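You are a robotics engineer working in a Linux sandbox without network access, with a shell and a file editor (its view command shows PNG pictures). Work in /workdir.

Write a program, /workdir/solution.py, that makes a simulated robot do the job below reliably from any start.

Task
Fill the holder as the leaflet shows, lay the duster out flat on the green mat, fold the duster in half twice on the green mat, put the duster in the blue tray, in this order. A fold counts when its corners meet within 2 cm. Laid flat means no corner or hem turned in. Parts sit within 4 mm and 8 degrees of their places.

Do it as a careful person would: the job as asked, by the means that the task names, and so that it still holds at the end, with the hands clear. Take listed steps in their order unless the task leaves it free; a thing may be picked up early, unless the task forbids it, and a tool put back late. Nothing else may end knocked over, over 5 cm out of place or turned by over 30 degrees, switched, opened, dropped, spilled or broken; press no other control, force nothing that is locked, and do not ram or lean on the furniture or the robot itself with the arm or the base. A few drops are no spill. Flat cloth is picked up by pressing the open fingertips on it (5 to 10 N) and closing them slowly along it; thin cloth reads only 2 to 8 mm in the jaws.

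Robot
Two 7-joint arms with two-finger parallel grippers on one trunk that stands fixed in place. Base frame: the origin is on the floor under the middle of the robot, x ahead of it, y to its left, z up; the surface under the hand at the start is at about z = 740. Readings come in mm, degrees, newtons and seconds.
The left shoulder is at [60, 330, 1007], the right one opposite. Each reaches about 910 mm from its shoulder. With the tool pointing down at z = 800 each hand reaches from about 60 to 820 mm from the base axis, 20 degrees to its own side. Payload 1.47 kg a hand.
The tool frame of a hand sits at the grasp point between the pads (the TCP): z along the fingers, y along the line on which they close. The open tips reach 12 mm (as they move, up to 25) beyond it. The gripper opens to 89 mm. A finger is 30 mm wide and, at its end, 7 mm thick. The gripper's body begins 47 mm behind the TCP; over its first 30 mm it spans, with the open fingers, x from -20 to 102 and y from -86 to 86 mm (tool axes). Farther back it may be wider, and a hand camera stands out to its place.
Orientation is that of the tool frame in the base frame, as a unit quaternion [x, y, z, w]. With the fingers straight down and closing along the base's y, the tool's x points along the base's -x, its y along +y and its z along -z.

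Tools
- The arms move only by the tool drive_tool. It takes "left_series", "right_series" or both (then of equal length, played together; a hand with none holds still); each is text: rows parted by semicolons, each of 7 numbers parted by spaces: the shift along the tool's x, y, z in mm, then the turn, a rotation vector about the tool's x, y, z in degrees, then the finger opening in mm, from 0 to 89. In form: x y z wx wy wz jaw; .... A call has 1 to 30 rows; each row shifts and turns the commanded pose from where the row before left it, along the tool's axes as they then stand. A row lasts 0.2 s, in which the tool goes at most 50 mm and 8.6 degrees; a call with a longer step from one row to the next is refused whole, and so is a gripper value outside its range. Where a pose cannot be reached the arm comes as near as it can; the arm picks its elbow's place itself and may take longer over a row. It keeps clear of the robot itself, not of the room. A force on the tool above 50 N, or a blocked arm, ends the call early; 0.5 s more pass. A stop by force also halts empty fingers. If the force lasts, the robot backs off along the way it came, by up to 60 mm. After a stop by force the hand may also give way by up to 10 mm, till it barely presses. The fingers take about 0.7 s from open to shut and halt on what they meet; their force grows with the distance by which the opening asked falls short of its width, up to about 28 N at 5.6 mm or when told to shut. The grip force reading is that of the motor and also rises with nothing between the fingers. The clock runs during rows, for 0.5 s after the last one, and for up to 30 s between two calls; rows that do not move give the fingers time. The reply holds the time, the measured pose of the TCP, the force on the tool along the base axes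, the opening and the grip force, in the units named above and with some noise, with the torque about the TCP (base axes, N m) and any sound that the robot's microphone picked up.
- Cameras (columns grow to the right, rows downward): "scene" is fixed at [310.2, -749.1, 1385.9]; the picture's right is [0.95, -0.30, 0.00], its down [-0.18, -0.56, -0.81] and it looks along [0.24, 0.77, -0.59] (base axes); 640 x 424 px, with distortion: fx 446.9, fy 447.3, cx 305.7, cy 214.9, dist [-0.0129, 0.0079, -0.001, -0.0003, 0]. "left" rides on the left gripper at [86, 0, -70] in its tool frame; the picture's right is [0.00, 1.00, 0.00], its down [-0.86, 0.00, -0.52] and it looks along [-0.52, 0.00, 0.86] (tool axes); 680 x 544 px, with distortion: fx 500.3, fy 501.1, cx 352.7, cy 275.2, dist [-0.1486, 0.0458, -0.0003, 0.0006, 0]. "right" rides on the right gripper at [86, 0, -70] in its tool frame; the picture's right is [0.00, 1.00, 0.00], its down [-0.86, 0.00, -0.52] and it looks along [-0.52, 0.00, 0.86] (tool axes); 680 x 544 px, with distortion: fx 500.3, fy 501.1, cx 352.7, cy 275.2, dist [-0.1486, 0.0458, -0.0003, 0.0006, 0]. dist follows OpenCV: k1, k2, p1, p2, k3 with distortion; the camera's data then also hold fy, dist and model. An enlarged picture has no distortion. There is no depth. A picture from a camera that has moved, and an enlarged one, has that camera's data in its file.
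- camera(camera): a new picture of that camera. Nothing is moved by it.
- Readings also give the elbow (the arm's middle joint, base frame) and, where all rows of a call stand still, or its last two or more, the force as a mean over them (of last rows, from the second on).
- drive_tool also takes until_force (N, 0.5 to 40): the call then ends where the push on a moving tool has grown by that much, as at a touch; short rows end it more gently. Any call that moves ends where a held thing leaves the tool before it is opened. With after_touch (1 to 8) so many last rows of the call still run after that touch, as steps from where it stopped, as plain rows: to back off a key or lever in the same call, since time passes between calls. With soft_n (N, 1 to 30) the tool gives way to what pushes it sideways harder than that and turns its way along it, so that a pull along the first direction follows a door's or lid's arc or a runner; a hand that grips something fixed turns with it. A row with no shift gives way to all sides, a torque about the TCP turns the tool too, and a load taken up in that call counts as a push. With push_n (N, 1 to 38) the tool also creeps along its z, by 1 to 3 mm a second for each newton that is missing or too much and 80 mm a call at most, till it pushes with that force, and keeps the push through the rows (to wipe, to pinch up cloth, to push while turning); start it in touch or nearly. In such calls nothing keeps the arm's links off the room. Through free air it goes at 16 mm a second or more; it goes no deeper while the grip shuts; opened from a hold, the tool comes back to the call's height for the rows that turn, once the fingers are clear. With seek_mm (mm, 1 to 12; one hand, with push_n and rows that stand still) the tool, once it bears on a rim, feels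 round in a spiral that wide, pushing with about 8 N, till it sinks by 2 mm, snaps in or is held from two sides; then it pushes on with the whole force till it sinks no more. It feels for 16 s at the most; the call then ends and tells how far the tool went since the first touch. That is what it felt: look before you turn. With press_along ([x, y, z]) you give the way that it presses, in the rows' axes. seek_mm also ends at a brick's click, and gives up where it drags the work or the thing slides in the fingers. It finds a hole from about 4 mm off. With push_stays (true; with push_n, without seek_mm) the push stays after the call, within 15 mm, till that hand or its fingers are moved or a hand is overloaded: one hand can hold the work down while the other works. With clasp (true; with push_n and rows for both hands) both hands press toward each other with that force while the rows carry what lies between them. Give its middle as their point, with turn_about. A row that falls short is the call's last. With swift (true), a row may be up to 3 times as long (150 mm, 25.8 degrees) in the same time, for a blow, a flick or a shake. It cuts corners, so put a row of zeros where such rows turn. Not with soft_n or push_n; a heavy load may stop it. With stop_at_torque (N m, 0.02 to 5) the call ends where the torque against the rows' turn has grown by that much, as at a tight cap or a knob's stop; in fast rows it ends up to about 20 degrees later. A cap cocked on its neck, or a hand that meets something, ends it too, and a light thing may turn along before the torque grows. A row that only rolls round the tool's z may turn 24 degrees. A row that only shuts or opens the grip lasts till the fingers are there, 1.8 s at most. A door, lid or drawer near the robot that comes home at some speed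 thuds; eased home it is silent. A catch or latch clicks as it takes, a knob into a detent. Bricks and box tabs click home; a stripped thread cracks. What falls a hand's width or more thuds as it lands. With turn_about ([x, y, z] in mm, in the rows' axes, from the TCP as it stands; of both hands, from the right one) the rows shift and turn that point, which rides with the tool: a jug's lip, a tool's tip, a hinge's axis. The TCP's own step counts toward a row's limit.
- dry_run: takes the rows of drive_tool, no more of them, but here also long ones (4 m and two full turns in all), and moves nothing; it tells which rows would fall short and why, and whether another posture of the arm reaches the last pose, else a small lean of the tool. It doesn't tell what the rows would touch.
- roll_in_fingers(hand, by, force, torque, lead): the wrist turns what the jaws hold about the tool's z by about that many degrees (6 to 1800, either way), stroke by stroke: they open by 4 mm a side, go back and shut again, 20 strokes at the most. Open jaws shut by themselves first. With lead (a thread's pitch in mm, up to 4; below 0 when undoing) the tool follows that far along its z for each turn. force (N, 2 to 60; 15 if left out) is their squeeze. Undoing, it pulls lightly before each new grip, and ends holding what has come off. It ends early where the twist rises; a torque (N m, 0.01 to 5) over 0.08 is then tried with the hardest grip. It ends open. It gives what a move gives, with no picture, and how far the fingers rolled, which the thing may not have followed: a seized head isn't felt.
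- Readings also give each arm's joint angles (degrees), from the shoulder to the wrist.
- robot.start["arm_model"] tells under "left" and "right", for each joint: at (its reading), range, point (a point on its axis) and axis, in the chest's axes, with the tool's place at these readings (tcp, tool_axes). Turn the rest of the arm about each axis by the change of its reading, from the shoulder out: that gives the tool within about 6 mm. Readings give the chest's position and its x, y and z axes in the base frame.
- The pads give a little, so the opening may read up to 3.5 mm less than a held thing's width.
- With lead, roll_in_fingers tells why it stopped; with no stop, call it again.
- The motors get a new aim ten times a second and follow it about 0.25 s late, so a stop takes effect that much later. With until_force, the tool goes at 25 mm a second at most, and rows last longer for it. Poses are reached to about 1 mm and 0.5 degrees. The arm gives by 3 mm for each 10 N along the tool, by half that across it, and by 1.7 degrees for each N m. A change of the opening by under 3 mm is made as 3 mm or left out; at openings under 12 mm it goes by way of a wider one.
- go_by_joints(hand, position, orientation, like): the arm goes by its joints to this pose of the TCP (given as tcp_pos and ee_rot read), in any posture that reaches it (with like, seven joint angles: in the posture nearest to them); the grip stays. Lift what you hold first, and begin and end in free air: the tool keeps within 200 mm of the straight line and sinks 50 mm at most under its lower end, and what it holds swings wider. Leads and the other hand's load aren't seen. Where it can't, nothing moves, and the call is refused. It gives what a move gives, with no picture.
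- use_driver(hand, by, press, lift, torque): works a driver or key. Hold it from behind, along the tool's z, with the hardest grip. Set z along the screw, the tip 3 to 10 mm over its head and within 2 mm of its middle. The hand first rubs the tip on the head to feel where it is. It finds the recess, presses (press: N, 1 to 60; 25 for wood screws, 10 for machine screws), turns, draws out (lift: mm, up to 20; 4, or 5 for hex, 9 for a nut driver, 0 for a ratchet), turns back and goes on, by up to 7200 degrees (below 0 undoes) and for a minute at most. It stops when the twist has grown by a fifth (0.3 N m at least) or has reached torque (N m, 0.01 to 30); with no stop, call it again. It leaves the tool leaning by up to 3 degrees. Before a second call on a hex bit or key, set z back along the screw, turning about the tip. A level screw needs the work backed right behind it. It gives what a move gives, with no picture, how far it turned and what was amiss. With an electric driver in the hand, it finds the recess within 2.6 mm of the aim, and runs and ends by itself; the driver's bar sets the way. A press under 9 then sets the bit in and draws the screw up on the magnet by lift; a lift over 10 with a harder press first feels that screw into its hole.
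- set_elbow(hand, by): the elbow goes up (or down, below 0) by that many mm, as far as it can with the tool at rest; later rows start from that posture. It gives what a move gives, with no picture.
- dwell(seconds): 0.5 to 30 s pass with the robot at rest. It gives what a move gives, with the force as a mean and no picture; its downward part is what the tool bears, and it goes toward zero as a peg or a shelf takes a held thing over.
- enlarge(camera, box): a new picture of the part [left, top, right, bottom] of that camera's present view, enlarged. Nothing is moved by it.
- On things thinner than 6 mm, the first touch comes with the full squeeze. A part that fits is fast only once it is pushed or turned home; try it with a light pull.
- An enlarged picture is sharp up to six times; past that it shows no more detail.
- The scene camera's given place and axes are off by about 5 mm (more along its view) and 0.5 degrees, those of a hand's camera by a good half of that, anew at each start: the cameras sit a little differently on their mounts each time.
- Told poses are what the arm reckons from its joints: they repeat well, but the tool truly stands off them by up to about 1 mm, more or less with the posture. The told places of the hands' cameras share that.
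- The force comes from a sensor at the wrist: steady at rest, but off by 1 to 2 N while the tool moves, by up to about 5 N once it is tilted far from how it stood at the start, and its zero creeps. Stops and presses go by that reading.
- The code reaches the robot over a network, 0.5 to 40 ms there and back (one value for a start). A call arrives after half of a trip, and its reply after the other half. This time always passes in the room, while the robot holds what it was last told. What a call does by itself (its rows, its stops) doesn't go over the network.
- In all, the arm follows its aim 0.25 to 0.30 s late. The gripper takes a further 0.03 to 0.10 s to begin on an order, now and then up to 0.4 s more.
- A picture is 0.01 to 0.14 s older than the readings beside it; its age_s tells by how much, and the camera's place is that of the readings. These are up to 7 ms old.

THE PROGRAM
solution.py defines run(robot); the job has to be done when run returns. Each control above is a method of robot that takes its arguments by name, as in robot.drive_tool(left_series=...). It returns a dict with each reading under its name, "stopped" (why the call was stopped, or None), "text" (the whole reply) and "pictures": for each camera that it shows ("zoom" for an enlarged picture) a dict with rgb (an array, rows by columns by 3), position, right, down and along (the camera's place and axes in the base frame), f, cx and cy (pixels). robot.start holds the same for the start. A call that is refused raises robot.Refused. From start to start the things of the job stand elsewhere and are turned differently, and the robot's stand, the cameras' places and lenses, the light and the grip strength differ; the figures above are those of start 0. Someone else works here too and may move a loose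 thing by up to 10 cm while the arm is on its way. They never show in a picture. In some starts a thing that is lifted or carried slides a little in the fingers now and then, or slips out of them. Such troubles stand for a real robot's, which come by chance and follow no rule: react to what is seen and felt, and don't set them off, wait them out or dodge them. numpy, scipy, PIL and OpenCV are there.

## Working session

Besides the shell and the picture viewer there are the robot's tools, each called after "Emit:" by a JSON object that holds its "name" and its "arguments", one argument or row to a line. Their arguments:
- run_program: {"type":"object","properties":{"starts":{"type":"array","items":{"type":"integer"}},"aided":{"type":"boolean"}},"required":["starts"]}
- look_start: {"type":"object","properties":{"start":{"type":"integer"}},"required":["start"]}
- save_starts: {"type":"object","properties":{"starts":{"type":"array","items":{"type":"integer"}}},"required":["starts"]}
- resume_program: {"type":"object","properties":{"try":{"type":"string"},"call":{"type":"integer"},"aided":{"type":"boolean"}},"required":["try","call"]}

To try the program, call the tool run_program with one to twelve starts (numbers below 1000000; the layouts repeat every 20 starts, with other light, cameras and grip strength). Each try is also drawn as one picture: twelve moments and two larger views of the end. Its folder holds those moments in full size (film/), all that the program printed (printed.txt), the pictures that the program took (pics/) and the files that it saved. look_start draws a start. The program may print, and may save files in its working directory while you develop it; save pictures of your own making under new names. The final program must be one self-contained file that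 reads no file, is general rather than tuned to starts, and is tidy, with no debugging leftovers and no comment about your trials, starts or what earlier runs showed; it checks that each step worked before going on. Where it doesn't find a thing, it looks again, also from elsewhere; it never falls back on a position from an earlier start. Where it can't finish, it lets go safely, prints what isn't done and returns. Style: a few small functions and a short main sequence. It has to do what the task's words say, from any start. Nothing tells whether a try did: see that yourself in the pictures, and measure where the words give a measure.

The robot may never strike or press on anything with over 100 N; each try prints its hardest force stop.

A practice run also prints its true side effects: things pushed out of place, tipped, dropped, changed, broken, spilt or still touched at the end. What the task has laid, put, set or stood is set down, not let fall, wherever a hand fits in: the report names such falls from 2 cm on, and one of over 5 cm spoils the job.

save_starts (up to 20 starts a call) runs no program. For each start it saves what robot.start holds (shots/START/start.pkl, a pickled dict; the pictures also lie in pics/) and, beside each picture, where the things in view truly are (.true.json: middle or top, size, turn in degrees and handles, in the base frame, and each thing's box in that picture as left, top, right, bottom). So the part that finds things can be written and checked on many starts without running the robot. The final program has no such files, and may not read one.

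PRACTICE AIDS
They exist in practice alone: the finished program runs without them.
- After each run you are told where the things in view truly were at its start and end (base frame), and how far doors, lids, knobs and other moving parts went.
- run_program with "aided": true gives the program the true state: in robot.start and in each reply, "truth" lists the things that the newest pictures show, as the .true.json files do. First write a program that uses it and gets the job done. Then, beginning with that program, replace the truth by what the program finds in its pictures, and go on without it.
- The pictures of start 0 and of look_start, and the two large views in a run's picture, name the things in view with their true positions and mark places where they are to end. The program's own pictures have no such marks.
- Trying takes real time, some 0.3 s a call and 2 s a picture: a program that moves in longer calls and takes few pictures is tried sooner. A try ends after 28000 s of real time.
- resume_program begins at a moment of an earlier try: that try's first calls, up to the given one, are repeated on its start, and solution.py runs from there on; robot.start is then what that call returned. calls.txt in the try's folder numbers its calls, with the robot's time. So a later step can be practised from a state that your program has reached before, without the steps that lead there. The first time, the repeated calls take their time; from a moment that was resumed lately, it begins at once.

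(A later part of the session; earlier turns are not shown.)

```bash
cd /workdir; cat src/5_cloth.py
```

```text
# ---------------------------------------------------------------- seeing the duster

DUSTER = 275
CLOTH_Z = 746.0
Corner = namedtuple("Corner", "tip inward angle sides")
Cloth = namedtuple("Cloth", "outline centre area corners frame whole")


def outline_corners(outline):
    """The pointed and the widest places of a closed outline that runs anticlockwise in steps of 1 mm."""
    before, after = np.roll(outline, 22, axis=0) - outline, np.roll(outline, -22, axis=0) - outline
    angles = (bearing(before) - bearing(after)) % 360
    places = list(np.flatnonzero((angles < 128) & (angles == ndimage.minimum_filter1d(angles, 41, mode="wrap"))))
    breadth = outline @ np.cross(longest_chord(outline), UP)
    places += [k for k in (np.argmin(breadth), np.argmax(breadth))
               if length(outline[places] - outline[k]).min(initial=99) > 40]
    corners = []
    for k in places:
        runs = [outline[(k + way * np.arange(4, 400)) % len(outline)] - outline[k] for way in (1, -1)]
        sides = [run[max((n for n in range(20, len(run), 6)
                          if np.abs(np.cross(run[:n], unit(run[n]))[:, 2]).max() < 3 + n / 30), default=15)] for run in runs]
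        inward = bearing(runs[0][30]) + (bearing(runs[1][30]) - bearing(runs[0][30])) % 360 / 2
        corners.append(Corner(outline[k], inward, angles[k], np.array(sides)))
    return corners


def longest_chord(outline):
    chords = (outline[::5] - outline[::5, None]).reshape(-1, 3)
    return chords[np.argmax(length(chords))]


def frame_of(outline):
    """Where the four edges of a roughly rectangular outline meet: far left, near left, near right, far right."""
    box = cv2.boxPoints(cv2.minAreaRect(outline[:, :2].astype(np.float32)))
    frame = np.c_[box, outline[:4, 2]]
    frame = frame[np.argsort(bearing(frame - frame.mean(axis=0)))]
    frame = np.roll(frame, -np.argmin(unit(edges_of(frame))[:, 0]), axis=0)
    for _ in range(3):
        normals = np.cross(unit(edges_of(frame)), UP)[:, :2]
        for k, corner in enumerate(frame):
            distances = length(outline - corner)
            nearby = outline[distances < distances.min() + 55, :2]
            both = normals[[k - 1, k]]
            corner[:2] = np.linalg.lstsq(both, (nearby @ both.T).max(axis=0), rcond=None)[0]
    return frame


def edges_of(frame):
    return np.roll(frame, -1, axis=0) - frame


def see_cloth(picture, table):
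    """The duster's outline on the table as one picture shows it, or None."""
    points = grid(picture.on_level(picture.eye + picture.axes[2], CLOTH_Z), 450, 1)
    pixels = picture.pixels(points)
    shown = picture.clear.copy()
    holder = [corners_of(table.holder._replace(size=np.add(HOLDER_SIZE, 6))) - depth * UP for depth in (0, 28)]
    solids = [np.vstack(holder)] + [np.vstack([table.hole(part) + ring(UP, 12) * (part.radius + 6) + level * UP
                                               for level in (0, part.height - 12)]) for part in PARTS]
    for solid in solids:
        cv2.fillConvexPoly(shown, cv2.convexHull(picture.pixels(solid).astype(np.int32)), 0)
    mask = ndimage.binary_opening(sample(picture.colours["yellow"] * shown, pixels) > 0.5)
    contours, _ = cv2.findContours(mask.T.astype(np.uint8), cv2.RETR_EXTERNAL, cv2.CHAIN_APPROX_NONE)
    contour = max(contours, key=cv2.contourArea, default=None)
    if contour is None or cv2.contourArea(contour) < 2500:
        return None
    cells = tuple(contour[::1 if cv2.contourArea(contour, True) > 0 else -1, 0].T)
    hidden = ndimage.binary_dilation(sample(picture.clear, pixels) < 0.5, iterations=3, border_value=1)[cells]
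    rim = ndimage.gaussian_filter1d(points[cells], 1.2, axis=0, mode="wrap")
    along = np.r_[0, np.cumsum(length(np.diff(rim, axis=0)))]
    outline = np.stack([np.interp(np.arange(along[-1]), along, column) for column in rim.T], axis=1)
    corners = [corner for corner in outline_corners(outline)
               if length(rim[hidden] - corner.tip).min(initial=99) > 12 and corner.tip[0] > table.near_edge() + 6]
    moments = cv2.moments(contour)
    centre = points[0, 0] + [moments["m10"] / moments["m00"], moments["m01"] / moments["m00"], 0]
    return Cloth(outline, centre, moments["m00"], corners, frame_of(outline), hidden.sum() < 10)


def look_at_cloth(arms, table):
    """Look down on the whole duster, from as many places as it takes."""
    arms.untwist()
    if table.duster is None:
        table.duster = np.median([*table.heap, table.mat.centre], axis=0)
    elsewhere = iter(table.mat.centre + [x, y, 0] for x, y in product((0, -150, 200), (0, 280, -280)))
    for height in (470,) + (560,) * 8:
        aim = table.duster
        hand = "left" if aim[1] > 0 else "right"
        eye = at_height(aim, TABLE_Z + height) - [0.12 * height, 0, 0]
        arms.travel_alone(hand, view_pose(hand, eye), jaw=OPEN, settle=1)
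        cloth = see_cloth(arms.look(hand), table)
        table.duster = cloth.centre if cloth else next(elsewhere)
        if cloth and (cloth.whole or height > 500 and length(aim - cloth.centre) < 15):
            return cloth
    raise Unfinished("the duster was not found")


def exact_frame(arms, table, cloth):
    """The duster's frame, seen from over its left and its right end with the camera turned about, so that errors cancel."""
    hand, frames = "left" if cloth.centre[1] > 0 else "right", {}
    for side in (SIDE[hand], -SIDE[hand]):
        eye = at_height(cloth.centre, TABLE_Z + 450) + [0, 70 * side, 0]
        arms.travel_alone(hand, view_pose(hand, eye, -90 * side), jaw=OPEN, settle=1)
        frames[side] = (see_cloth(arms.look(hand), table) or cloth).frame
    frame = (frames[1] + frames[-1]) / 2
    frame[:, 1] = [*frames[1][:2, 1], *frames[-1][2:, 1]]
    return frame


def dents(cloth):
    """How much is missing from the outline at each corner of its frame."""
    return length(cloth.outline - cloth.frame[:, None]).min(axis=1)


def openness(cloth):
    """The share of the duster that shows from above."""
    return cloth.area / DUSTER ** 2


def hem_spots(cloth):
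    """The four corners of the frame and the middles of its four edges."""
    return np.vstack([cloth.frame, cloth.frame + edges_of(cloth.frame) / 2])


def flaws(cloth):
    """How much of a spread duster seems to be turned in at each of its hem spots."""
    middles, edges = hem_spots(cloth)[4:], edges_of(cloth.frame)
    hems = cloth.outline[np.argmin(length(cloth.outline - middles[:, None]), axis=1)]
    short = DUSTER - length(edges)
    narrow = DUSTER - length(hems - np.roll(hems, 2, axis=0))
    hollow = ((middles - hems) * np.cross(unit(edges), UP)).sum(axis=1)
    return np.r_[np.max([dents(cloth), short - 8, np.roll(short, 1) - 8], axis=0), np.maximum(narrow - 8, hollow - 4)]


def misfit(cloth, size):
    """By how much the outline is farther from a full rectangle of a size than corners that meet would leave it."""
    over = np.sort(length(edges_of(cloth.frame))) - np.repeat(size, 2)
    return max(over.max() - 12, -over.min() - 14, dents(cloth).max() - 12, 100 * (0.86 - cloth.area / np.prod(size)))


def lies_alike(before, after):
    """Whether the duster has kept its shape."""
    sides = [np.sort(length(edges_of(cloth.frame))) for cloth in (before, after)]
    return np.abs(sides[1] - sides[0]).max() < 12 and dents(after).max() < dents(before).max() + 5


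# ---------------------------------------------------------------- handling the duster

BITE, AJAR, NUDGE = 36, 16, 30
PRESS = 6.5
LEANS = [(lean, 0) for lean in (0, -12, 12, -24, 24, -36, 36)]
TILTS = sorted(product((0, -15, 15, -35, 35), repeat=2), key=lambda tilt: np.hypot(*tilt))

# A pinch starts at a pose with the fingers a bite apart, and drifts by a shift while they close.
Pinch = namedtuple("Pinch", "cost pose bite drift press", defaults=(0 * UP, PRESS))


def cheapest(plans):
    return min(plans, key=lambda plan: plan[0])


def fingertips(pose):
    return pose[:3] + tool_axes(pose)[:, 2] * tip_reach(0)


def tip_pose(place, *angles):
    """The pose with the shut fingertips over a place and their lowest corner at its height."""
    return pose_with([0, 0, tip_reach(0)], place + UP * (np.abs(tool_axes(angles)[2, :2]) @ [15, 7]), *angles)


def easy_pose(hand, place, yaw, obstacles, tilts=TILTS, jaw=BITE):
    """The cost and the pose of the most upright way to bring the fingertips to a place and shut them there."""
    best = (np.inf, None)
    for tilt in tilts:
        pose = tip_pose(place, yaw, *tilt)
        cost = 0.7 * np.hypot(*tilt) + strain(hand, pose)
        if cost < best[0]:
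            best = cheapest([best, (cost + max(crowding(pose, width, obstacles) for width in {0, jaw}), pose)])
    return best


def walled(obstacles, place, partner):
    """The obstacles and a wall that keeps a hand at a place clear of the other hand at its own."""
    toward = unit(partner - place)
    wall = grid(np.zeros(3), 160, 16).reshape(-1, 3) @ [np.cross(toward, UP), UP, toward]
    return np.vstack([obstacles, wall + (place + partner) / 2 - 10 * toward + 170 * UP])


def turn_cost(hand, poses):
    """A cost for a hand that would have to turn the long way round between poses."""
    yaws = [easy_yaw(hand, pose) + wrap(pose[3] - easy_yaw(hand, pose)) for pose in poses]
    return 200 * (np.abs(np.diff(yaws)) > 180).sum()


def holding(arms, hands):
    """Those of the hands that have cloth between their fingers."""
    return [hand for hand in hands if arms.jaws[hand] == 0 and arms.opening(hand) > 0.9]


def span(arms):
    return fingertips(arms.pose("left")) - fingertips(arms.pose("right"))


def parted(poses, by):
    """The poses of the hands, a distance farther apart."""
    middle = np.mean([fingertips(pose) for pose in poses.values()], axis=0)
    return {hand: shifted(pose, unit(at_height(fingertips(pose) - middle, 0)) * by / 2) for hand, pose in poses.items()}


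def poses_of(arms, hands, rise=0):
    return {hand: shifted(arms.pose(hand), rise * UP) for hand in hands}


def way_out(hand, pose):
    """The poses over a pose and beside that, through which a hand comes and goes while the other one is near."""
    high = shifted(pose, max(0, 900 - pose[2]) * UP)
    return [high, shifted(high, [min(0, 560 - high[0]), 110 * SIDE[hand], 0])]


def approach(arms, pinches, above):
    """Bring the hands over their pinches; tell whether they got there."""
    overs = {hand: shifted(pinch.pose, above * UP) for hand, pinch in pinches.items()}
    arms.jaws.update({hand: pinch.bite for hand, pinch in pinches.items()})
    if len(overs) == 1:
        return arms.travel_alone(*overs.popitem(), height=900)
    ways = {hand: way_out(hand, pose) for hand, pose in overs.items()}
    if (hands_meet({hand: np.linspace(way[1], way[0], 6) for hand, way in ways.items()}, arms.jaws)
            or not arms.travel({hand: way[1] for hand, way in ways.items()}, 900)):
        return False
    arrived = arms.move({hand: [way[0], overs[hand]] for hand, way in ways.items()})
    if not arrived:
        arms.move(ways)
    return arrived


def slide_fingers(arms, drifts, jaw=0, **options):
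    """Bring the fingers slowly to an opening with their tips at one height, while each hand drifts by its shift."""
    count = int(max(abs(arms.opening(hand) - jaw) for hand in drifts) / 4.4) or 1
    rows = {}
    for hand, drift in drifts.items():
        widths = np.linspace(arms.opening(hand), jaw, count + 1)
        x, y, z = drift @ tool_axes(arms.pose(hand)) / count
        rows[hand] = [[x, y, z + tip_reach(a) - tip_reach(b), 0, 0, 0, b] for a, b in zip(widths, widths[1:])]
        rows[hand].append([0] * 6 + [jaw])
        arms.jaws[hand] = jaw
    arms.drive(rows, **options)


def rub_fingers(arms, pinches, jaw=0):
    """Slide the fingers while they press on the cloth."""
    press = min(pinch.press for pinch in pinches.values())
    arms.drive({hand: [[0] * 6 + [arms.jaws[hand]]] * 4 for hand in pinches}, push_n=press)
    slide_fingers(arms, {hand: pinch.drift for hand, pinch in pinches.items()}, jaw, push_n=press)


def touch_down(arms, pinches):
    arms.move({hand: [shifted(pinch.pose, 14 * UP), shifted(pinch.pose, -22 * UP)]
               for hand, pinch in pinches.items()}, speed=25, until_force=3)


def pinch_once(arms, pinches, wider=0):
    arms.jaws.update({hand: pinch.bite + wider for hand, pinch in pinches.items()})
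    touch_down(arms, pinches)
    rub_fingers(arms, pinches)
    arms.shift(pinches, 18 * UP, speed=60)


def grip_ridge(arms, pinches):
    """Shut both hands on the ridge of a halved duster, at the fold first; tell whether they hold both layers.

    The fingers stay just clear of the cloth, or they would drag the upper layer over the lower one.
    """
    touch_down(arms, pinches)
    arms.drive({hand: [[0] * 6 + [arms.jaws[hand]]] * 4 for hand in pinches}, push_n=4)
    arms.shift(pinches, TUNE['hover'] * UP)
    for hand in sorted(pinches, key=lambda hand: -pinches[hand].pose[0]):
        across = tool_axes(arms.pose(hand))[:, 1]
        for aside in (0, 14, -14):
            if aside:
                arms.grip([hand], 18)
                arms.move({hand: [shifted(arms.pose(hand), aside * across), arms.pose(hand)]}, speed=40)
            arms.grip([hand], 0, steps=1 if aside else 2)
            log('SAY', 'pinch', hand[0], arms.opening(hand))
            if arms.opening(hand) < 6.5:
                break
    arms.shift(pinches, 18 * UP, speed=60)
    return all(2.7 < arms.opening(hand) < 6.5 for hand in pinches)


def pinch_up(arms, pinches):
    """Pinch the cloth, with a wider bite for a hand that misses; tell whether every hand holds some."""
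    for wider in (0, 12):
        empty = {hand: pinch for hand, pinch in pinches.items() if not holding(arms, [hand])}
        if empty:
            pinch_once(arms, empty, wider)
    return len(holding(arms, pinches)) == len(pinches)


def withdraw(arms, hands):
    arms.move({hand: way_out(hand, arms.pose(hand)) for hand in hands}, speed=180)


def release(arms, hands, onward=0 * UP):
    """Open the fingers, brush what they held over by a shift, and withdraw."""
    arms.grip(hands, 26, steps=2)
    arms.shift(hands, onward + 6 * UP, speed=80)
    withdraw(arms, hands)


def take_cloth(arms, pinches, doubled=False):
    """Pinch the cloth with every hand, or else leave it as it lay; tell whether it is held."""
    held = (grip_ridge if doubled else pinch_up)(arms, pinches)
    if not held:
        release(arms, pinches)
    return held


# ---------------------------------------------------------------- laying the duster flat

def plan_place(table, width=DUSTER):
    """The cost and the middle of a free place for the duster, as much on the mat as can be."""
    size = (DUSTER, width)
    cover = box_points([(-side / 2, side / 2) for side in (*size, 0)], 15)
    shifts = grid(np.zeros(3), 90, 5).reshape(-1, 3)
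    places = table.mat.centre + shifts
    holder, tray = (outside(flat, places[:, None] + cover).min(axis=1) for flat in (table.holder, table.tray))
< truncated lines 326-458 >
... @ (pose[:3] - start), rotation @ tool_axes(pose)) for hand, pose in poses.items()}


def swing_abreast(arms, middle, turn, tip=0):
    """Lift both hands and carry them to a place, turning them as one."""
    lifted = poses_of(arms, SIDE, 130)
    start = np.mean([fingertips(pose) for pose in lifted.values()], axis=0)
    way = [carried(lifted, start + share * (middle - start), share * turn, share * tip) for share in np.linspace(0, 1, 7)]
    arms.move({hand: [poses[hand] for poses in way] for hand in SIDE}, speed=140, settle=1)


def plan_landing(table, yaws, way, width):
    """The paths on which the hands, a width apart, trail the hanging duster onto its place."""
    excess = max(0, width - DUSTER + 20)
    place, plans = laying_place(table) + [0, excess / 2, 0], []
    for back, aside in product((0, 12, 25, 50, 90), (0, -15, 15, -40, 40)):
        middle = place + [way * (DUSTER / 2 - 0.4 * excess - back), aside, 4]
        cost, ends = abreast(table, yaws, middle, width, 26)
        plans.append((cost + 3 * back + 1.5 * abs(aside), ends, aside))
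    _, ends, aside = cheapest(plans)
    starts = abreast(table, yaws, place + [-way * (DUSTER / 2 + 35), aside, DUSTER + 5], width, 0)[1]
    return {hand: [starts[hand], shifted(starts[hand], [way * 25, 0, -45]),
                   shifted(ends[hand], [-way * 60, 0, 22]), shifted(ends[hand], [-way * 20, 0, 0])] for hand in SIDE}


def spread(arms, table, cloth, pair, deep):
    """Lift the duster by two places, straighten it between them and trail it onto the mat; tell whether that was tried."""
    cost, pinches, turn, way = cheapest(plan_spread(table, cloth, order, deep) for order in (pair, pair[::-1]))
    if cost > 260 or not approach(arms, pinches, 45):
        return False
    if not take_cloth(arms, {hand: pinch._replace(press=2.5) if deep else pinch for hand, pinch in pinches.items()}):
        return True
    table.duster, table.trailed = laying_place(table), way * heading(0)
    swing_abreast(arms, np.array([min(table.duster[0], 460), table.duster[1], CLOTH_Z + DUSTER + 15]), turn)
    if len(holding(arms, SIDE)) == 2:
        arms.move(parted(poses_of(arms, SIDE), 1.35 * DUSTER - length(span(arms))), speed=10, until_force=2)
        arms.move(parted(poses_of(arms, SIDE), -5))
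    if len(holding(arms, SIDE)) == 2:
        arms.move(plan_landing(table, {hand: arms.pose(hand)[3] for hand in SIDE}, way, length(span(arms))), speed=120)
    if not salvage(arms, table):
        release(arms, SIDE, 20 * table.trailed)
    return True


def realness(table, cloth, corner):
    """How likely a pointed place is one of the duster's own corners; those that trailed last hung lowest, and are."""
    behind = (cloth.outline @ table.trailed).min() - corner.tip @ table.trailed
    shape = np.interp(corner.angle, (70, 85, 100, 115), (0.85, 0.7, 0.6, 0.25))
    return max(shape, length(table.trailed) * ramp(behind, -110, -40) * ramp(corner.angle, 180, 110))


def promise(table, cloth, a, b):
    """How likely two pointed places are neighbouring corners of the duster."""
    apart = length(a.tip - b.tip)
    hem = max((a.sides @ unit(b.tip - a.tip)).max(), (b.sides @ unit(a.tip - b.tip)).max())
    beyond = (cloth.outline - a.tip) @ np.cross(unit(b.tip - a.tip), UP)
    diagonal = ramp(apart / length(longest_chord(cloth.outline)), 0.88, 0.96)
    return (realness(table, cloth, a) * realness(table, cloth, b) * (1 - 0.85 * diagonal)
            * np.interp(apart / DUSTER, (0.4, 0.5, 0.9, 1.06, 1.15), (0, 0.45, 1, 1, 0))
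            * (1 - 0.15 * unit(a.tip + b.tip - 2 * cloth.centre)[0] * (openness(cloth) > 0.75))
            * (0.6 + 0.4 * min(hem / apart, 1)) * (1 - 0.7 * ramp(min(beyond.max(), -beyond.min()), 15, 50)))


def open_out(arms, table, cloth, chance, doubled):
    """One go at opening the duster, by two likely corners or else by one.

    If it has lain doubled for some goes, it is pinched lightly and farther in, to take its upper layer alone.
    """
    pairs = [(promise(table, cloth, *pair) * chance.uniform(0.8, 1), pair) for pair in combinations(cloth.corners, 2)]
    pairs = [pair for score, pair in sorted(pairs, key=lambda choice: -choice[0]) if score > 0.1]
    corners = sorted(cloth.corners, key=lambda corner: -realness(table, cloth, corner) * chance.uniform(0.7, 1)
                     * length(corner.tip - cloth.centre))
    if not (doubled < 4 and any(spread(arms, table, cloth, pair, doubled > 1) for pair in pairs)
            or any(drag_out(arms, table, corner) for corner in corners)):
        raise Unfinished("the duster lies where no hand can take it")


def plan_wipe(table, cloth, hand, spot, reach):
    """The cost, the hand, its first and last pose and the other hand's pose for a wipe out to a spot on the hem."""
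    obstacles, outward, helper = table.obstacles(), unit(spot - cloth.centre), other(hand)
    start, options = spot - reach * outward, []
    pin = cloth.centre + [-55 * outward[0], SIDE[helper] * (110 - 70 * abs(outward[1])), 0]
    for beyond, turn in product((2, -10), range(45, 360, 90)):
        cost, last = easy_pose(hand, spot + beyond * outward, bearing(outward) + turn, obstacles, jaw=AJAR)
        first = shifted(last, -(reach + beyond) * outward)
        cost += 200 * (min(clearance(pose, AJAR, obstacles) for pose in np.linspace(first, last, 3)) < 4)
        options.append((cost + 3 * (2 - beyond) + turn_cost(hand, [first, last])
                        + crowding(first, AJAR, pin + np.outer(range(0, 300, 20), UP)), first, last))
    cost, first, last = cheapest(options)
    crowd = np.vstack([obstacles] + [gripper_points(shifted(first, gap * unit(pin - start)), AJAR) for gap in (0, 25)])
    pinning, hold = cheapest(easy_pose(helper, pin, yaw * SIDE[helper], crowd, jaw=AJAR) for yaw in (90, 180, 270))
    gap = min(arm_gap(hand, start, pin), arm_gap(helper, pin, start))
    return cost + pinning + 2 * max(0, 170 - gap), hand, first, last, hold


def wipe(arms, table, cloth, spot, flaw):
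    """Hold the duster down with one hand, and skim outward over it with the other to turn a flap back out.

    A finger on which the hem has caught backs out of it.
    """
    reach = min(2 * flaw + 45, length(spot - cloth.centre) - 50)
    cost, hand, first, last, hold = cheapest(plan_wipe(table, cloth, hand, spot, reach) for hand in SIDE)
    if cost < 200 and approach(arms, {hand: Pinch(0, first, AJAR), other(hand): Pinch(0, hold, AJAR)}, 12):
        arms.move({hand: first, other(hand): shifted(hold, -8 * UP)}, speed=25, until_force=3)
        arms.press_down(other(hand), 10, 3, push_stays=True)
        before = arms.force(hand)
        arms.move({hand: [first, last]}, speed=60)
        if length((arms.force(hand) - before)[:2]) > 1.5:
            arms.shift([hand], 25 * unit((first - last)[:3]) + 6 * UP, speed=60)
        else:
            arms.press_down(hand, 6, 3)
        arms.shift(SIDE, 100 * UP)
        withdraw(arms, SIDE)


def lies_clear(table, cloth):
    """Whether the duster lies on the mat, as far as there is room, and not on the tray."""
    room = outside(table.mat, corners_of(Flat(laying_place(table), 0, (DUSTER, DUSTER)))).max()
    off_mat = np.quantile(outside(table.mat, cloth.outline), 0.9)
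    return off_mat < max(room, 0) + 12 and outside(table.tray, cloth.outline).min() > -4


def smooth(arms, table, allowed):
    """Wipe out what is turned in round an open duster; give how it then lies."""
    wiped = np.zeros(8, bool)
    while True:
        cloth = look_at_cloth(arms, table)
        flaw = flaws(cloth) * ~wiped
        if openness(cloth) < 0.84 or flaw.max() <= allowed or not lies_clear(table, cloth):
            return cloth
        wipe(arms, table, cloth, hem_spots(cloth)[np.argmax(flaw)], flaw.max())
        wiped[np.argmax(flaw)] = True


def lay_flat(arms, table, chance):
    """Spread the duster on the mat till it lies with no corner or hem turned in; give how it lies."""
    doubled = 0
    for count in range(20):
        if count % 3 == 0:
            fill_holder(arms, table)
            make_room(arms, table)
        allowed = 8 + 3 * ramp(count, 5, 12)
        cloth = smooth(arms, table, allowed)
        if flaws(cloth).max() <= allowed and openness(cloth) > 0.9 and lies_clear(table, cloth):
            return cloth
        doubled = (doubled % 4 + 1) * (0.42 < openness(cloth) < 0.56)
        open_out(arms, table, cloth, chance, doubled)
    raise Unfinished("the duster would not lie flat")


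# ---------------------------------------------------------------- folding the duster and putting it away

# A fold is gripped at two hem spots, an inset from the hem; bias leaves its upper half longer, for the bend.
Fold = namedtuple("Fold", "spots inset bite bias thickness")
FOLDS = (Fold([4, 6], [-16, 16], 38, 0, 3), Fold([5, 7], [-18, 22], 46, 0, 9))
TUNE = dict(hover=4, wide=65, inset=50, deep=28, roll=5)


def plan_fold(table, ends, how, goal):
    """The cost, the grasps at both ends of a line, the turn that brings them abreast, and their tip before the table."""
    obstacles, plans = table.obstacles(), [(np.inf, {}, 0, 0)]
    brink = np.array([table.near_edge() - 45, goal[1], 830])
    for order, flips in product((ends, ends[::-1]), product((0, 180), repeat=2)):
        line = bearing(order[0] - order[1])
        turn = wrap(90 - line)
        for lean in range(0, 40, 3) if abs(turn) < 125 else ():
            grasps = {hand: tip_pose(place + how.bias * heading(line - 90), line + flip, side * (lean if flip else -lean), 0)
                      for (hand, side), place, flip in zip(SIDE.items(), order, flips)}
            if clearance(grasps["left"], how.bite, gripper_points(grasps["right"], how.bite)) < 13:
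                continue
            for tip in (0, 15, 30):
                stages = [grasps, carried(grasps, brink, turn, tip), carried(grasps, goal, turn)]
                cost = sum(max(strain(hand, stage[hand]) + crowding(stage[hand], how.bite, obstacles) for stage in stages)
                           + turn_cost(hand, [stage[hand] for stage in stages]) for hand in SIDE)
                plans.append((cost + lean + tip / 2, grasps, turn, tip))
    return cheapest(plans)


def tip_over(arms, hands, onward):
    """Open the leading finger, so that the pinched ridge lies down onward, and withdraw."""
    rows = {}
    for hand in hands:
        step = onward * (32 - arms.opening(hand)) / 8 @ tool_axes(arms.pose(hand))
        rows[hand] = [[*step, 0, 0, 0, width] for width in np.linspace(arms.opening(hand), 32, 5)[1:]]
    arms.drive(rows)
    arms.shift(hands, onward * 6 + 8 * UP, speed=50, jaw=32)
    withdraw(arms, hands)


def raise_ridge(arms, table, hems, crease):
    """Push up a ridge across the middle of a halved duster, near enough to the fold for both layers to follow."""
    place, obstacles = crease + TUNE['inset'] * unit(hems - crease), table.obstacles()
    cost, pose, hand = cheapest((*easy_pose(hand, place, bearing(crease - hems) + flip, obstacles, LEANS, TUNE['wide']), hand)
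                                for hand, flip in product(SIDE, (0, 180)))
    pinches = {hand: Pinch(cost, pose, TUNE['wide'])}
    if approach(arms, pinches, 30):
        touch_down(arms, pinches)
        rub_fingers(arms, pinches, 20)
        arms.shift([hand], 40 * UP, speed=80, jaw=24)


def fold(arms, table, cloth, how):
    """Lift the duster by both ends of its middle line, and lay it down halved, with the fold at the far side.

    It hangs in front of the table first and is dragged in over the edge, so that no corner gets tucked under.
    """
    cloth = cloth._replace(frame=exact_frame(arms, table, cloth))
    ends, hanging = hem_spots(cloth)[how.spots], (DUSTER - how.bite) / 2
    line = ends[0] - ends[1]
    place = np.array([table.mat.centre[0] - 78, laying_place(table, length(line))[1], CLOTH_Z])
    goal = place + [hanging - DUSTER / 4, 0, how.thickness]
    cost, grasps, turn, tip = plan_fold(table, ends + np.outer(how.inset, unit(line)), how, goal)
    pinches = {hand: Pinch(cost, pose, how.bite) for hand, pose in grasps.items()}
    if how is FOLDS[1]:
        raise_ridge(arms, table, *ends)
    if cost < 230 and approach(arms, pinches, 35) and take_cloth(arms, pinches, how is FOLDS[1]):
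        table.duster, brink = place, goal[0] - table.near_edge()
        swing_abreast(arms, goal + [-brink - 45, 0, hanging + 35], turn, tip)
        way = [carried(grasps, goal + [-back, 0, up], turn, tip * back / (brink + 45))
               for back, up in ((brink + 45, hanging - 40), (brink, hanging - 40), (40, 25), (0, 0))]
        if len(holding(arms, SIDE)) == 2:
            arms.move({hand: [poses[hand] for poses in way] for hand in SIDE}, speed=90)
        table.spine = heading(bearing(-line) + turn)
        if not salvage(arms, table):
            tip_over(arms, SIDE, heading(0))


def plan_tow(table, cloth, hand, flip):
    """The cost, the hand, its grasp on the duster's first fold, the path into the tray and the way that it ends."""
    obstacles, normals = table.obstacles(), np.cross(unit(edges_of(cloth.frame)), UP)
    side = np.argmax(normals @ table.spine)
    edge, outward = hem_spots(cloth)[4 + side], normals[side]
    onward = max(heading(table.tray.yaw + np.arange(0, 360, 90)), key=lambda way: way @ (table.tray.centre - table.mat.centre))
    goal = at_height(table.tray.centre, CLOTH_Z + 9) + onward * (DUSTER / 4 - TUNE['deep'] + 4)
    grasp = tip_pose(edge + (20 - TUNE['deep']) * outward, bearing(outward) + flip, 0, TUNE['roll'] * np.sign(flip))
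    turn, place, path = wrap(bearing(onward) - bearing(outward)), edge - TUNE['deep'] * outward + 28 * UP, []
    for share in (0.33, 0.66, 0.9):
        place = place + abs(turn) / 4.5 * heading(bearing(outward) + (share - 0.16) * turn)
        path.append(tip_pose(place, grasp[3] + share * turn, 0, 0))
    path += [tip_pose(goal + up * UP - back * onward, grasp[3] + turn, 0, 0)
             for back, up in ((165, 35), (95, 35), (25, 15), (0, 0)) if back == 0 or back < (goal - place) @ onward + 10]
    cost = max(strain(hand, pose) + crowding(pose, BITE, obstacles[obstacles[:, 2] > HOLDER_Z - 4]) for pose in path)
    cost += strain(hand, grasp) + crowding(grasp, 40, obstacles) + turn_cost(hand, [grasp, *path])
    return cost, hand, Pinch(cost, grasp, 40, -20 * outward), path, onward


def put_away(arms, table, cloth):
    """Take the folded duster by its first fold, and tow it into the tray."""
    if not look_at_tray(arms, table):
        raise Unfinished("the blue tray was not found")
    cost, hand, nip, path, onward = cheapest(plan_tow(table, cloth, *how) for how in product(SIDE, (-90, 90)))
    if cost < 150 and approach(arms, {hand: nip}, 30):
        pinch_once(arms, {hand: nip})
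        if holding(arms, [hand]):
            arms.move({hand: path}, speed=70)
            table.duster, table.spine = fingertips(arms.pose(hand)) - 45 * onward, onward
        tip_over(arms, [hand], onward)
        look_at_tray(arms, table)
```

```bash
cd /workdir; sed -n 320,462p src/5_cloth.py
```

```text
    """The cost and the middle of a free place for the duster, as much on the mat as can be."""
    size = (DUSTER, width)
    cover = box_points([(-side / 2, side / 2) for side in (*size, 0)], 15)
    shifts = grid(np.zeros(3), 90, 5).reshape(-1, 3)
    places = table.mat.centre + shifts
    holder, tray = (outside(flat, places[:, None] + cover).min(axis=1) for flat in (table.holder, table.tray))
    off_mat = np.maximum(np.abs(shifts[:, :2]) - np.subtract(MAT_SIZE, size) / 2 + 8, 0)
    cost = (0.2 * length(shifts) + off_mat.sum(axis=1) + 4 * np.maximum(off_mat[:, 0] - 12, 0)
            + 0.5 * np.maximum(65 - holder, 0) + 6 * np.maximum(14 - holder, 0)
            + 0.5 * np.maximum(40 + (DUSTER - width) / 3 - tray, 0) + 4 * np.maximum(16 - tray, 0))
    return cost.min(), at_height(places[np.argmin(cost)], CLOTH_Z)


def laying_place(table, width=DUSTER):
    return plan_place(table, width)[1]


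def plan_nudge(table, name, quarter):
    """What the duster's place would cost with the tray or the holder pushed a little by one side, and how to push."""
    flat, after = getattr(table, name), copy(table)
    way = heading(flat.yaw + 90 * quarter)
    setattr(after, name, flat._replace(centre=flat.centre + NUDGE * way))
    bounds = Flat(table.mat.centre + [20, 0, 0], 0, (420, 780))
    if outside(bounds, corners_of(getattr(after, name))).max() > 0:
        return np.inf, name, way, None, None
    place = at_height(flat.centre - way * (flat.size[quarter % 2] / 2 + 28), TABLE_Z + 10)
    obstacles, jaw = table.obstacles(), min(70, flat.size[1 - quarter % 2] - 22)
    obstacles[obstacles[:, 2] > HOLDER_Z + 5] -= 15 * way
    cost, pose, hand = cheapest((*easy_pose(hand, place, bearing(way) + flip, obstacles, LEANS[:3], jaw), hand)
                                for hand, flip in product(SIDE, (0, 180)))
    return plan_place(after)[0] + max(0, cost - 60), name, way, hand, Pinch(cost, pose, jaw)


def make_room(arms, table):
    """Where the tray or the holder leaves too little of the mat for the duster, slide it aside by a little."""
    look_at_tray(arms, table)
    before, _ = plan_place(table)
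    if before > 60 and not table.nudged:
        after, name, way, hand, push = cheapest(plan_nudge(table, *how) for how in product(("tray", "holder"), range(4)))
        if after < before - 25 and approach(arms, {hand: push}, 40):
            if arms.move({hand: push.pose}, speed=25, until_force=4):
                arms.shift([hand], (NUDGE + 13) * way, speed=20, until_force=12)
            arms.shift([hand], -15 * way, speed=60)
            withdraw(arms, [hand])
            table.nudged = True
            look_at_tray(arms, table)
            fill_holder(arms, table)


def corner_pinches(hand, corner, point, line, obstacles):
    """The ways to pinch a corner at a point, into a pleat that runs about along a line."""
    for flip, turn in product((0, 180), (0, -25, 25, -50, 50)):
        cost, pose = easy_pose(hand, point, line + flip + turn, obstacles, LEANS)
        across = tool_axes(pose)[:, 1]
        yield Pinch(cost + abs(turn) / 2, pose, BITE, 0.45 * BITE * across * (across @ heading(corner.inward)))


def trail_path(table, hand, pose):
    """The cost and the poses of a way to lift the duster with one hand and trail it across the mat."""
    obstacles, place, side = table.obstacles(), laying_place(table), SIDE[hand]
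    way = [at_height(fingertips(pose), 940)]
    way += [place + [x, 50 + side * y, z] for x, y, z in ((-20, -170, 360), (-35, 150, 35), (-35, 175, 10))]
    costs, path = zip(*(easy_pose(hand, point, side * 90, obstacles) for point in way))
    return max(costs), [shifted(pose, max(0, 900 - pose[2]) * UP), *path]


def trail_across(arms, table, hand):
    arms.move({hand: trail_path(table, hand, arms.pose(hand))[1]}, speed=140)
    release(arms, [hand], 20 * heading(SIDE[hand] * 90))
    table.duster, table.trailed = laying_place(table), heading(SIDE[hand] * 90)


def drag_out(arms, table, corner):
    """Lift the duster by one corner and trail it across the mat; tell whether that was tried."""
    obstacles, point = table.obstacles(), corner.tip + 12 * heading(corner.inward)
    _, hand, pinch = cheapest((pinch.cost - 15 * side, hand, pinch) for hand, side in SIDE.items()
                              for pinch in corner_pinches(hand, corner, point, corner.inward, obstacles))
    if pinch.cost > 100 or not approach(arms, {hand: pinch}, 45):
        return False
    if take_cloth(arms, {hand: pinch}):
        trail_across(arms, table, hand)
    return True


def salvage(arms, table):
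    """If the duster hangs from a hand where it should lie, trail it onto the mat; tell whether it did."""
    for hand in holding(arms, SIDE):
        if fingertips(arms.pose(hand))[2] > CLOTH_Z + 40:
            release(arms, [other(hand)])
            arms.travel({other(hand): arms.rest_pose(other(hand))})
            trail_across(arms, table, hand)
            return True
    return False


def abreast(table, yaws, middle, width, jaw=BITE):
    """The cost and the poses of the hands side by side, with their fingertips a width apart."""
    obstacles = table.obstacles()
    places = {hand: middle + [0, side * width / 2, 0] for hand, side in SIDE.items()}
    plans = {hand: easy_pose(hand, place, yaws[hand], walled(obstacles, place, places[other(hand)]), jaw=jaw)
             for hand, place in places.items()}
    return sum(plan[0] for plan in plans.values()), {hand: plan[1] for hand, plan in plans.items()}


def arm_gap(hand, place, partner):
    """How near the arm that reaches for a place passes by the other hand."""
    return length(np.linspace(shoulder(hand), place, 30)[:-6, :2] - partner[:2]).min()


def plan_spread(table, cloth, pair, deep):
    """The cost, the pinches, the turn that brings the hands abreast and the way to trail, for a left and a right corner.

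    An open duster is trailed so that it turns over: what the pinches have bent under then lies on top.
    """
    line = unit(pair[0].tip - pair[1].tip)
    points = {hand: corner.tip + (34 if deep and corner.angle > 68 else 8) * heading(corner.inward) - 9 * side * line
              for (hand, side), corner in zip(SIDE.items(), pair)}
    turn = wrap(90 - bearing(points["left"] - points["right"]))
    way = np.sign((cloth.centre - pair[0].tip) @ np.cross(line, UP)) if openness(cloth) > 0.62 else 1
    if abs(turn) > 100:
        return np.inf, None, turn, way
    obstacles, place = table.obstacles(), laying_place(table)
    cost, pinches = abs(turn) / 4 + 25 * (way < 0), {}
    for (hand, side), corner in zip(SIDE.items(), pair):
        options, crowd = [], walled(obstacles, points[hand], points[other(hand)])
        for pinch in corner_pinches(hand, corner, points[hand], bearing(line), crowd):
            landing = place + np.array([way, side, 0]) * (DUSTER / 2 - 20)
            putting, end = easy_pose(hand, landing, pinch.pose[3] + turn, obstacles)
            options.append((pinch.cost + min(putting, 60) + strain(hand, end) + turn_cost(hand, [pinch.pose, end]), pinch))
        least, pinches[hand] = cheapest(options)
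        cost += least + 2 * max(0, 170 - arm_gap(hand, points[hand], points[other(hand)])) + 200 * (pinches[hand].cost > 110)
    return cost, pinches, turn, way


def carried(poses, middle, turn, tip=0):
    """The poses of both hands, turned and tipped forward as one, with the middle of their fingertips at a place."""
    start = np.mean([fingertips(pose) for pose in poses.values()], axis=0)
    rotation = Rotation.from_euler("zy", [turn, tip], degrees=True).as_matrix()
    return {hand: pose_of(middle + rotation @ (pose[:3] - start), rotation @ tool_axes(pose)) for hand, pose in poses.items()}


def swing_abreast(arms, middle, turn, tip=0):
    """Lift both hands and carry them to a place, turning them as one."""
```

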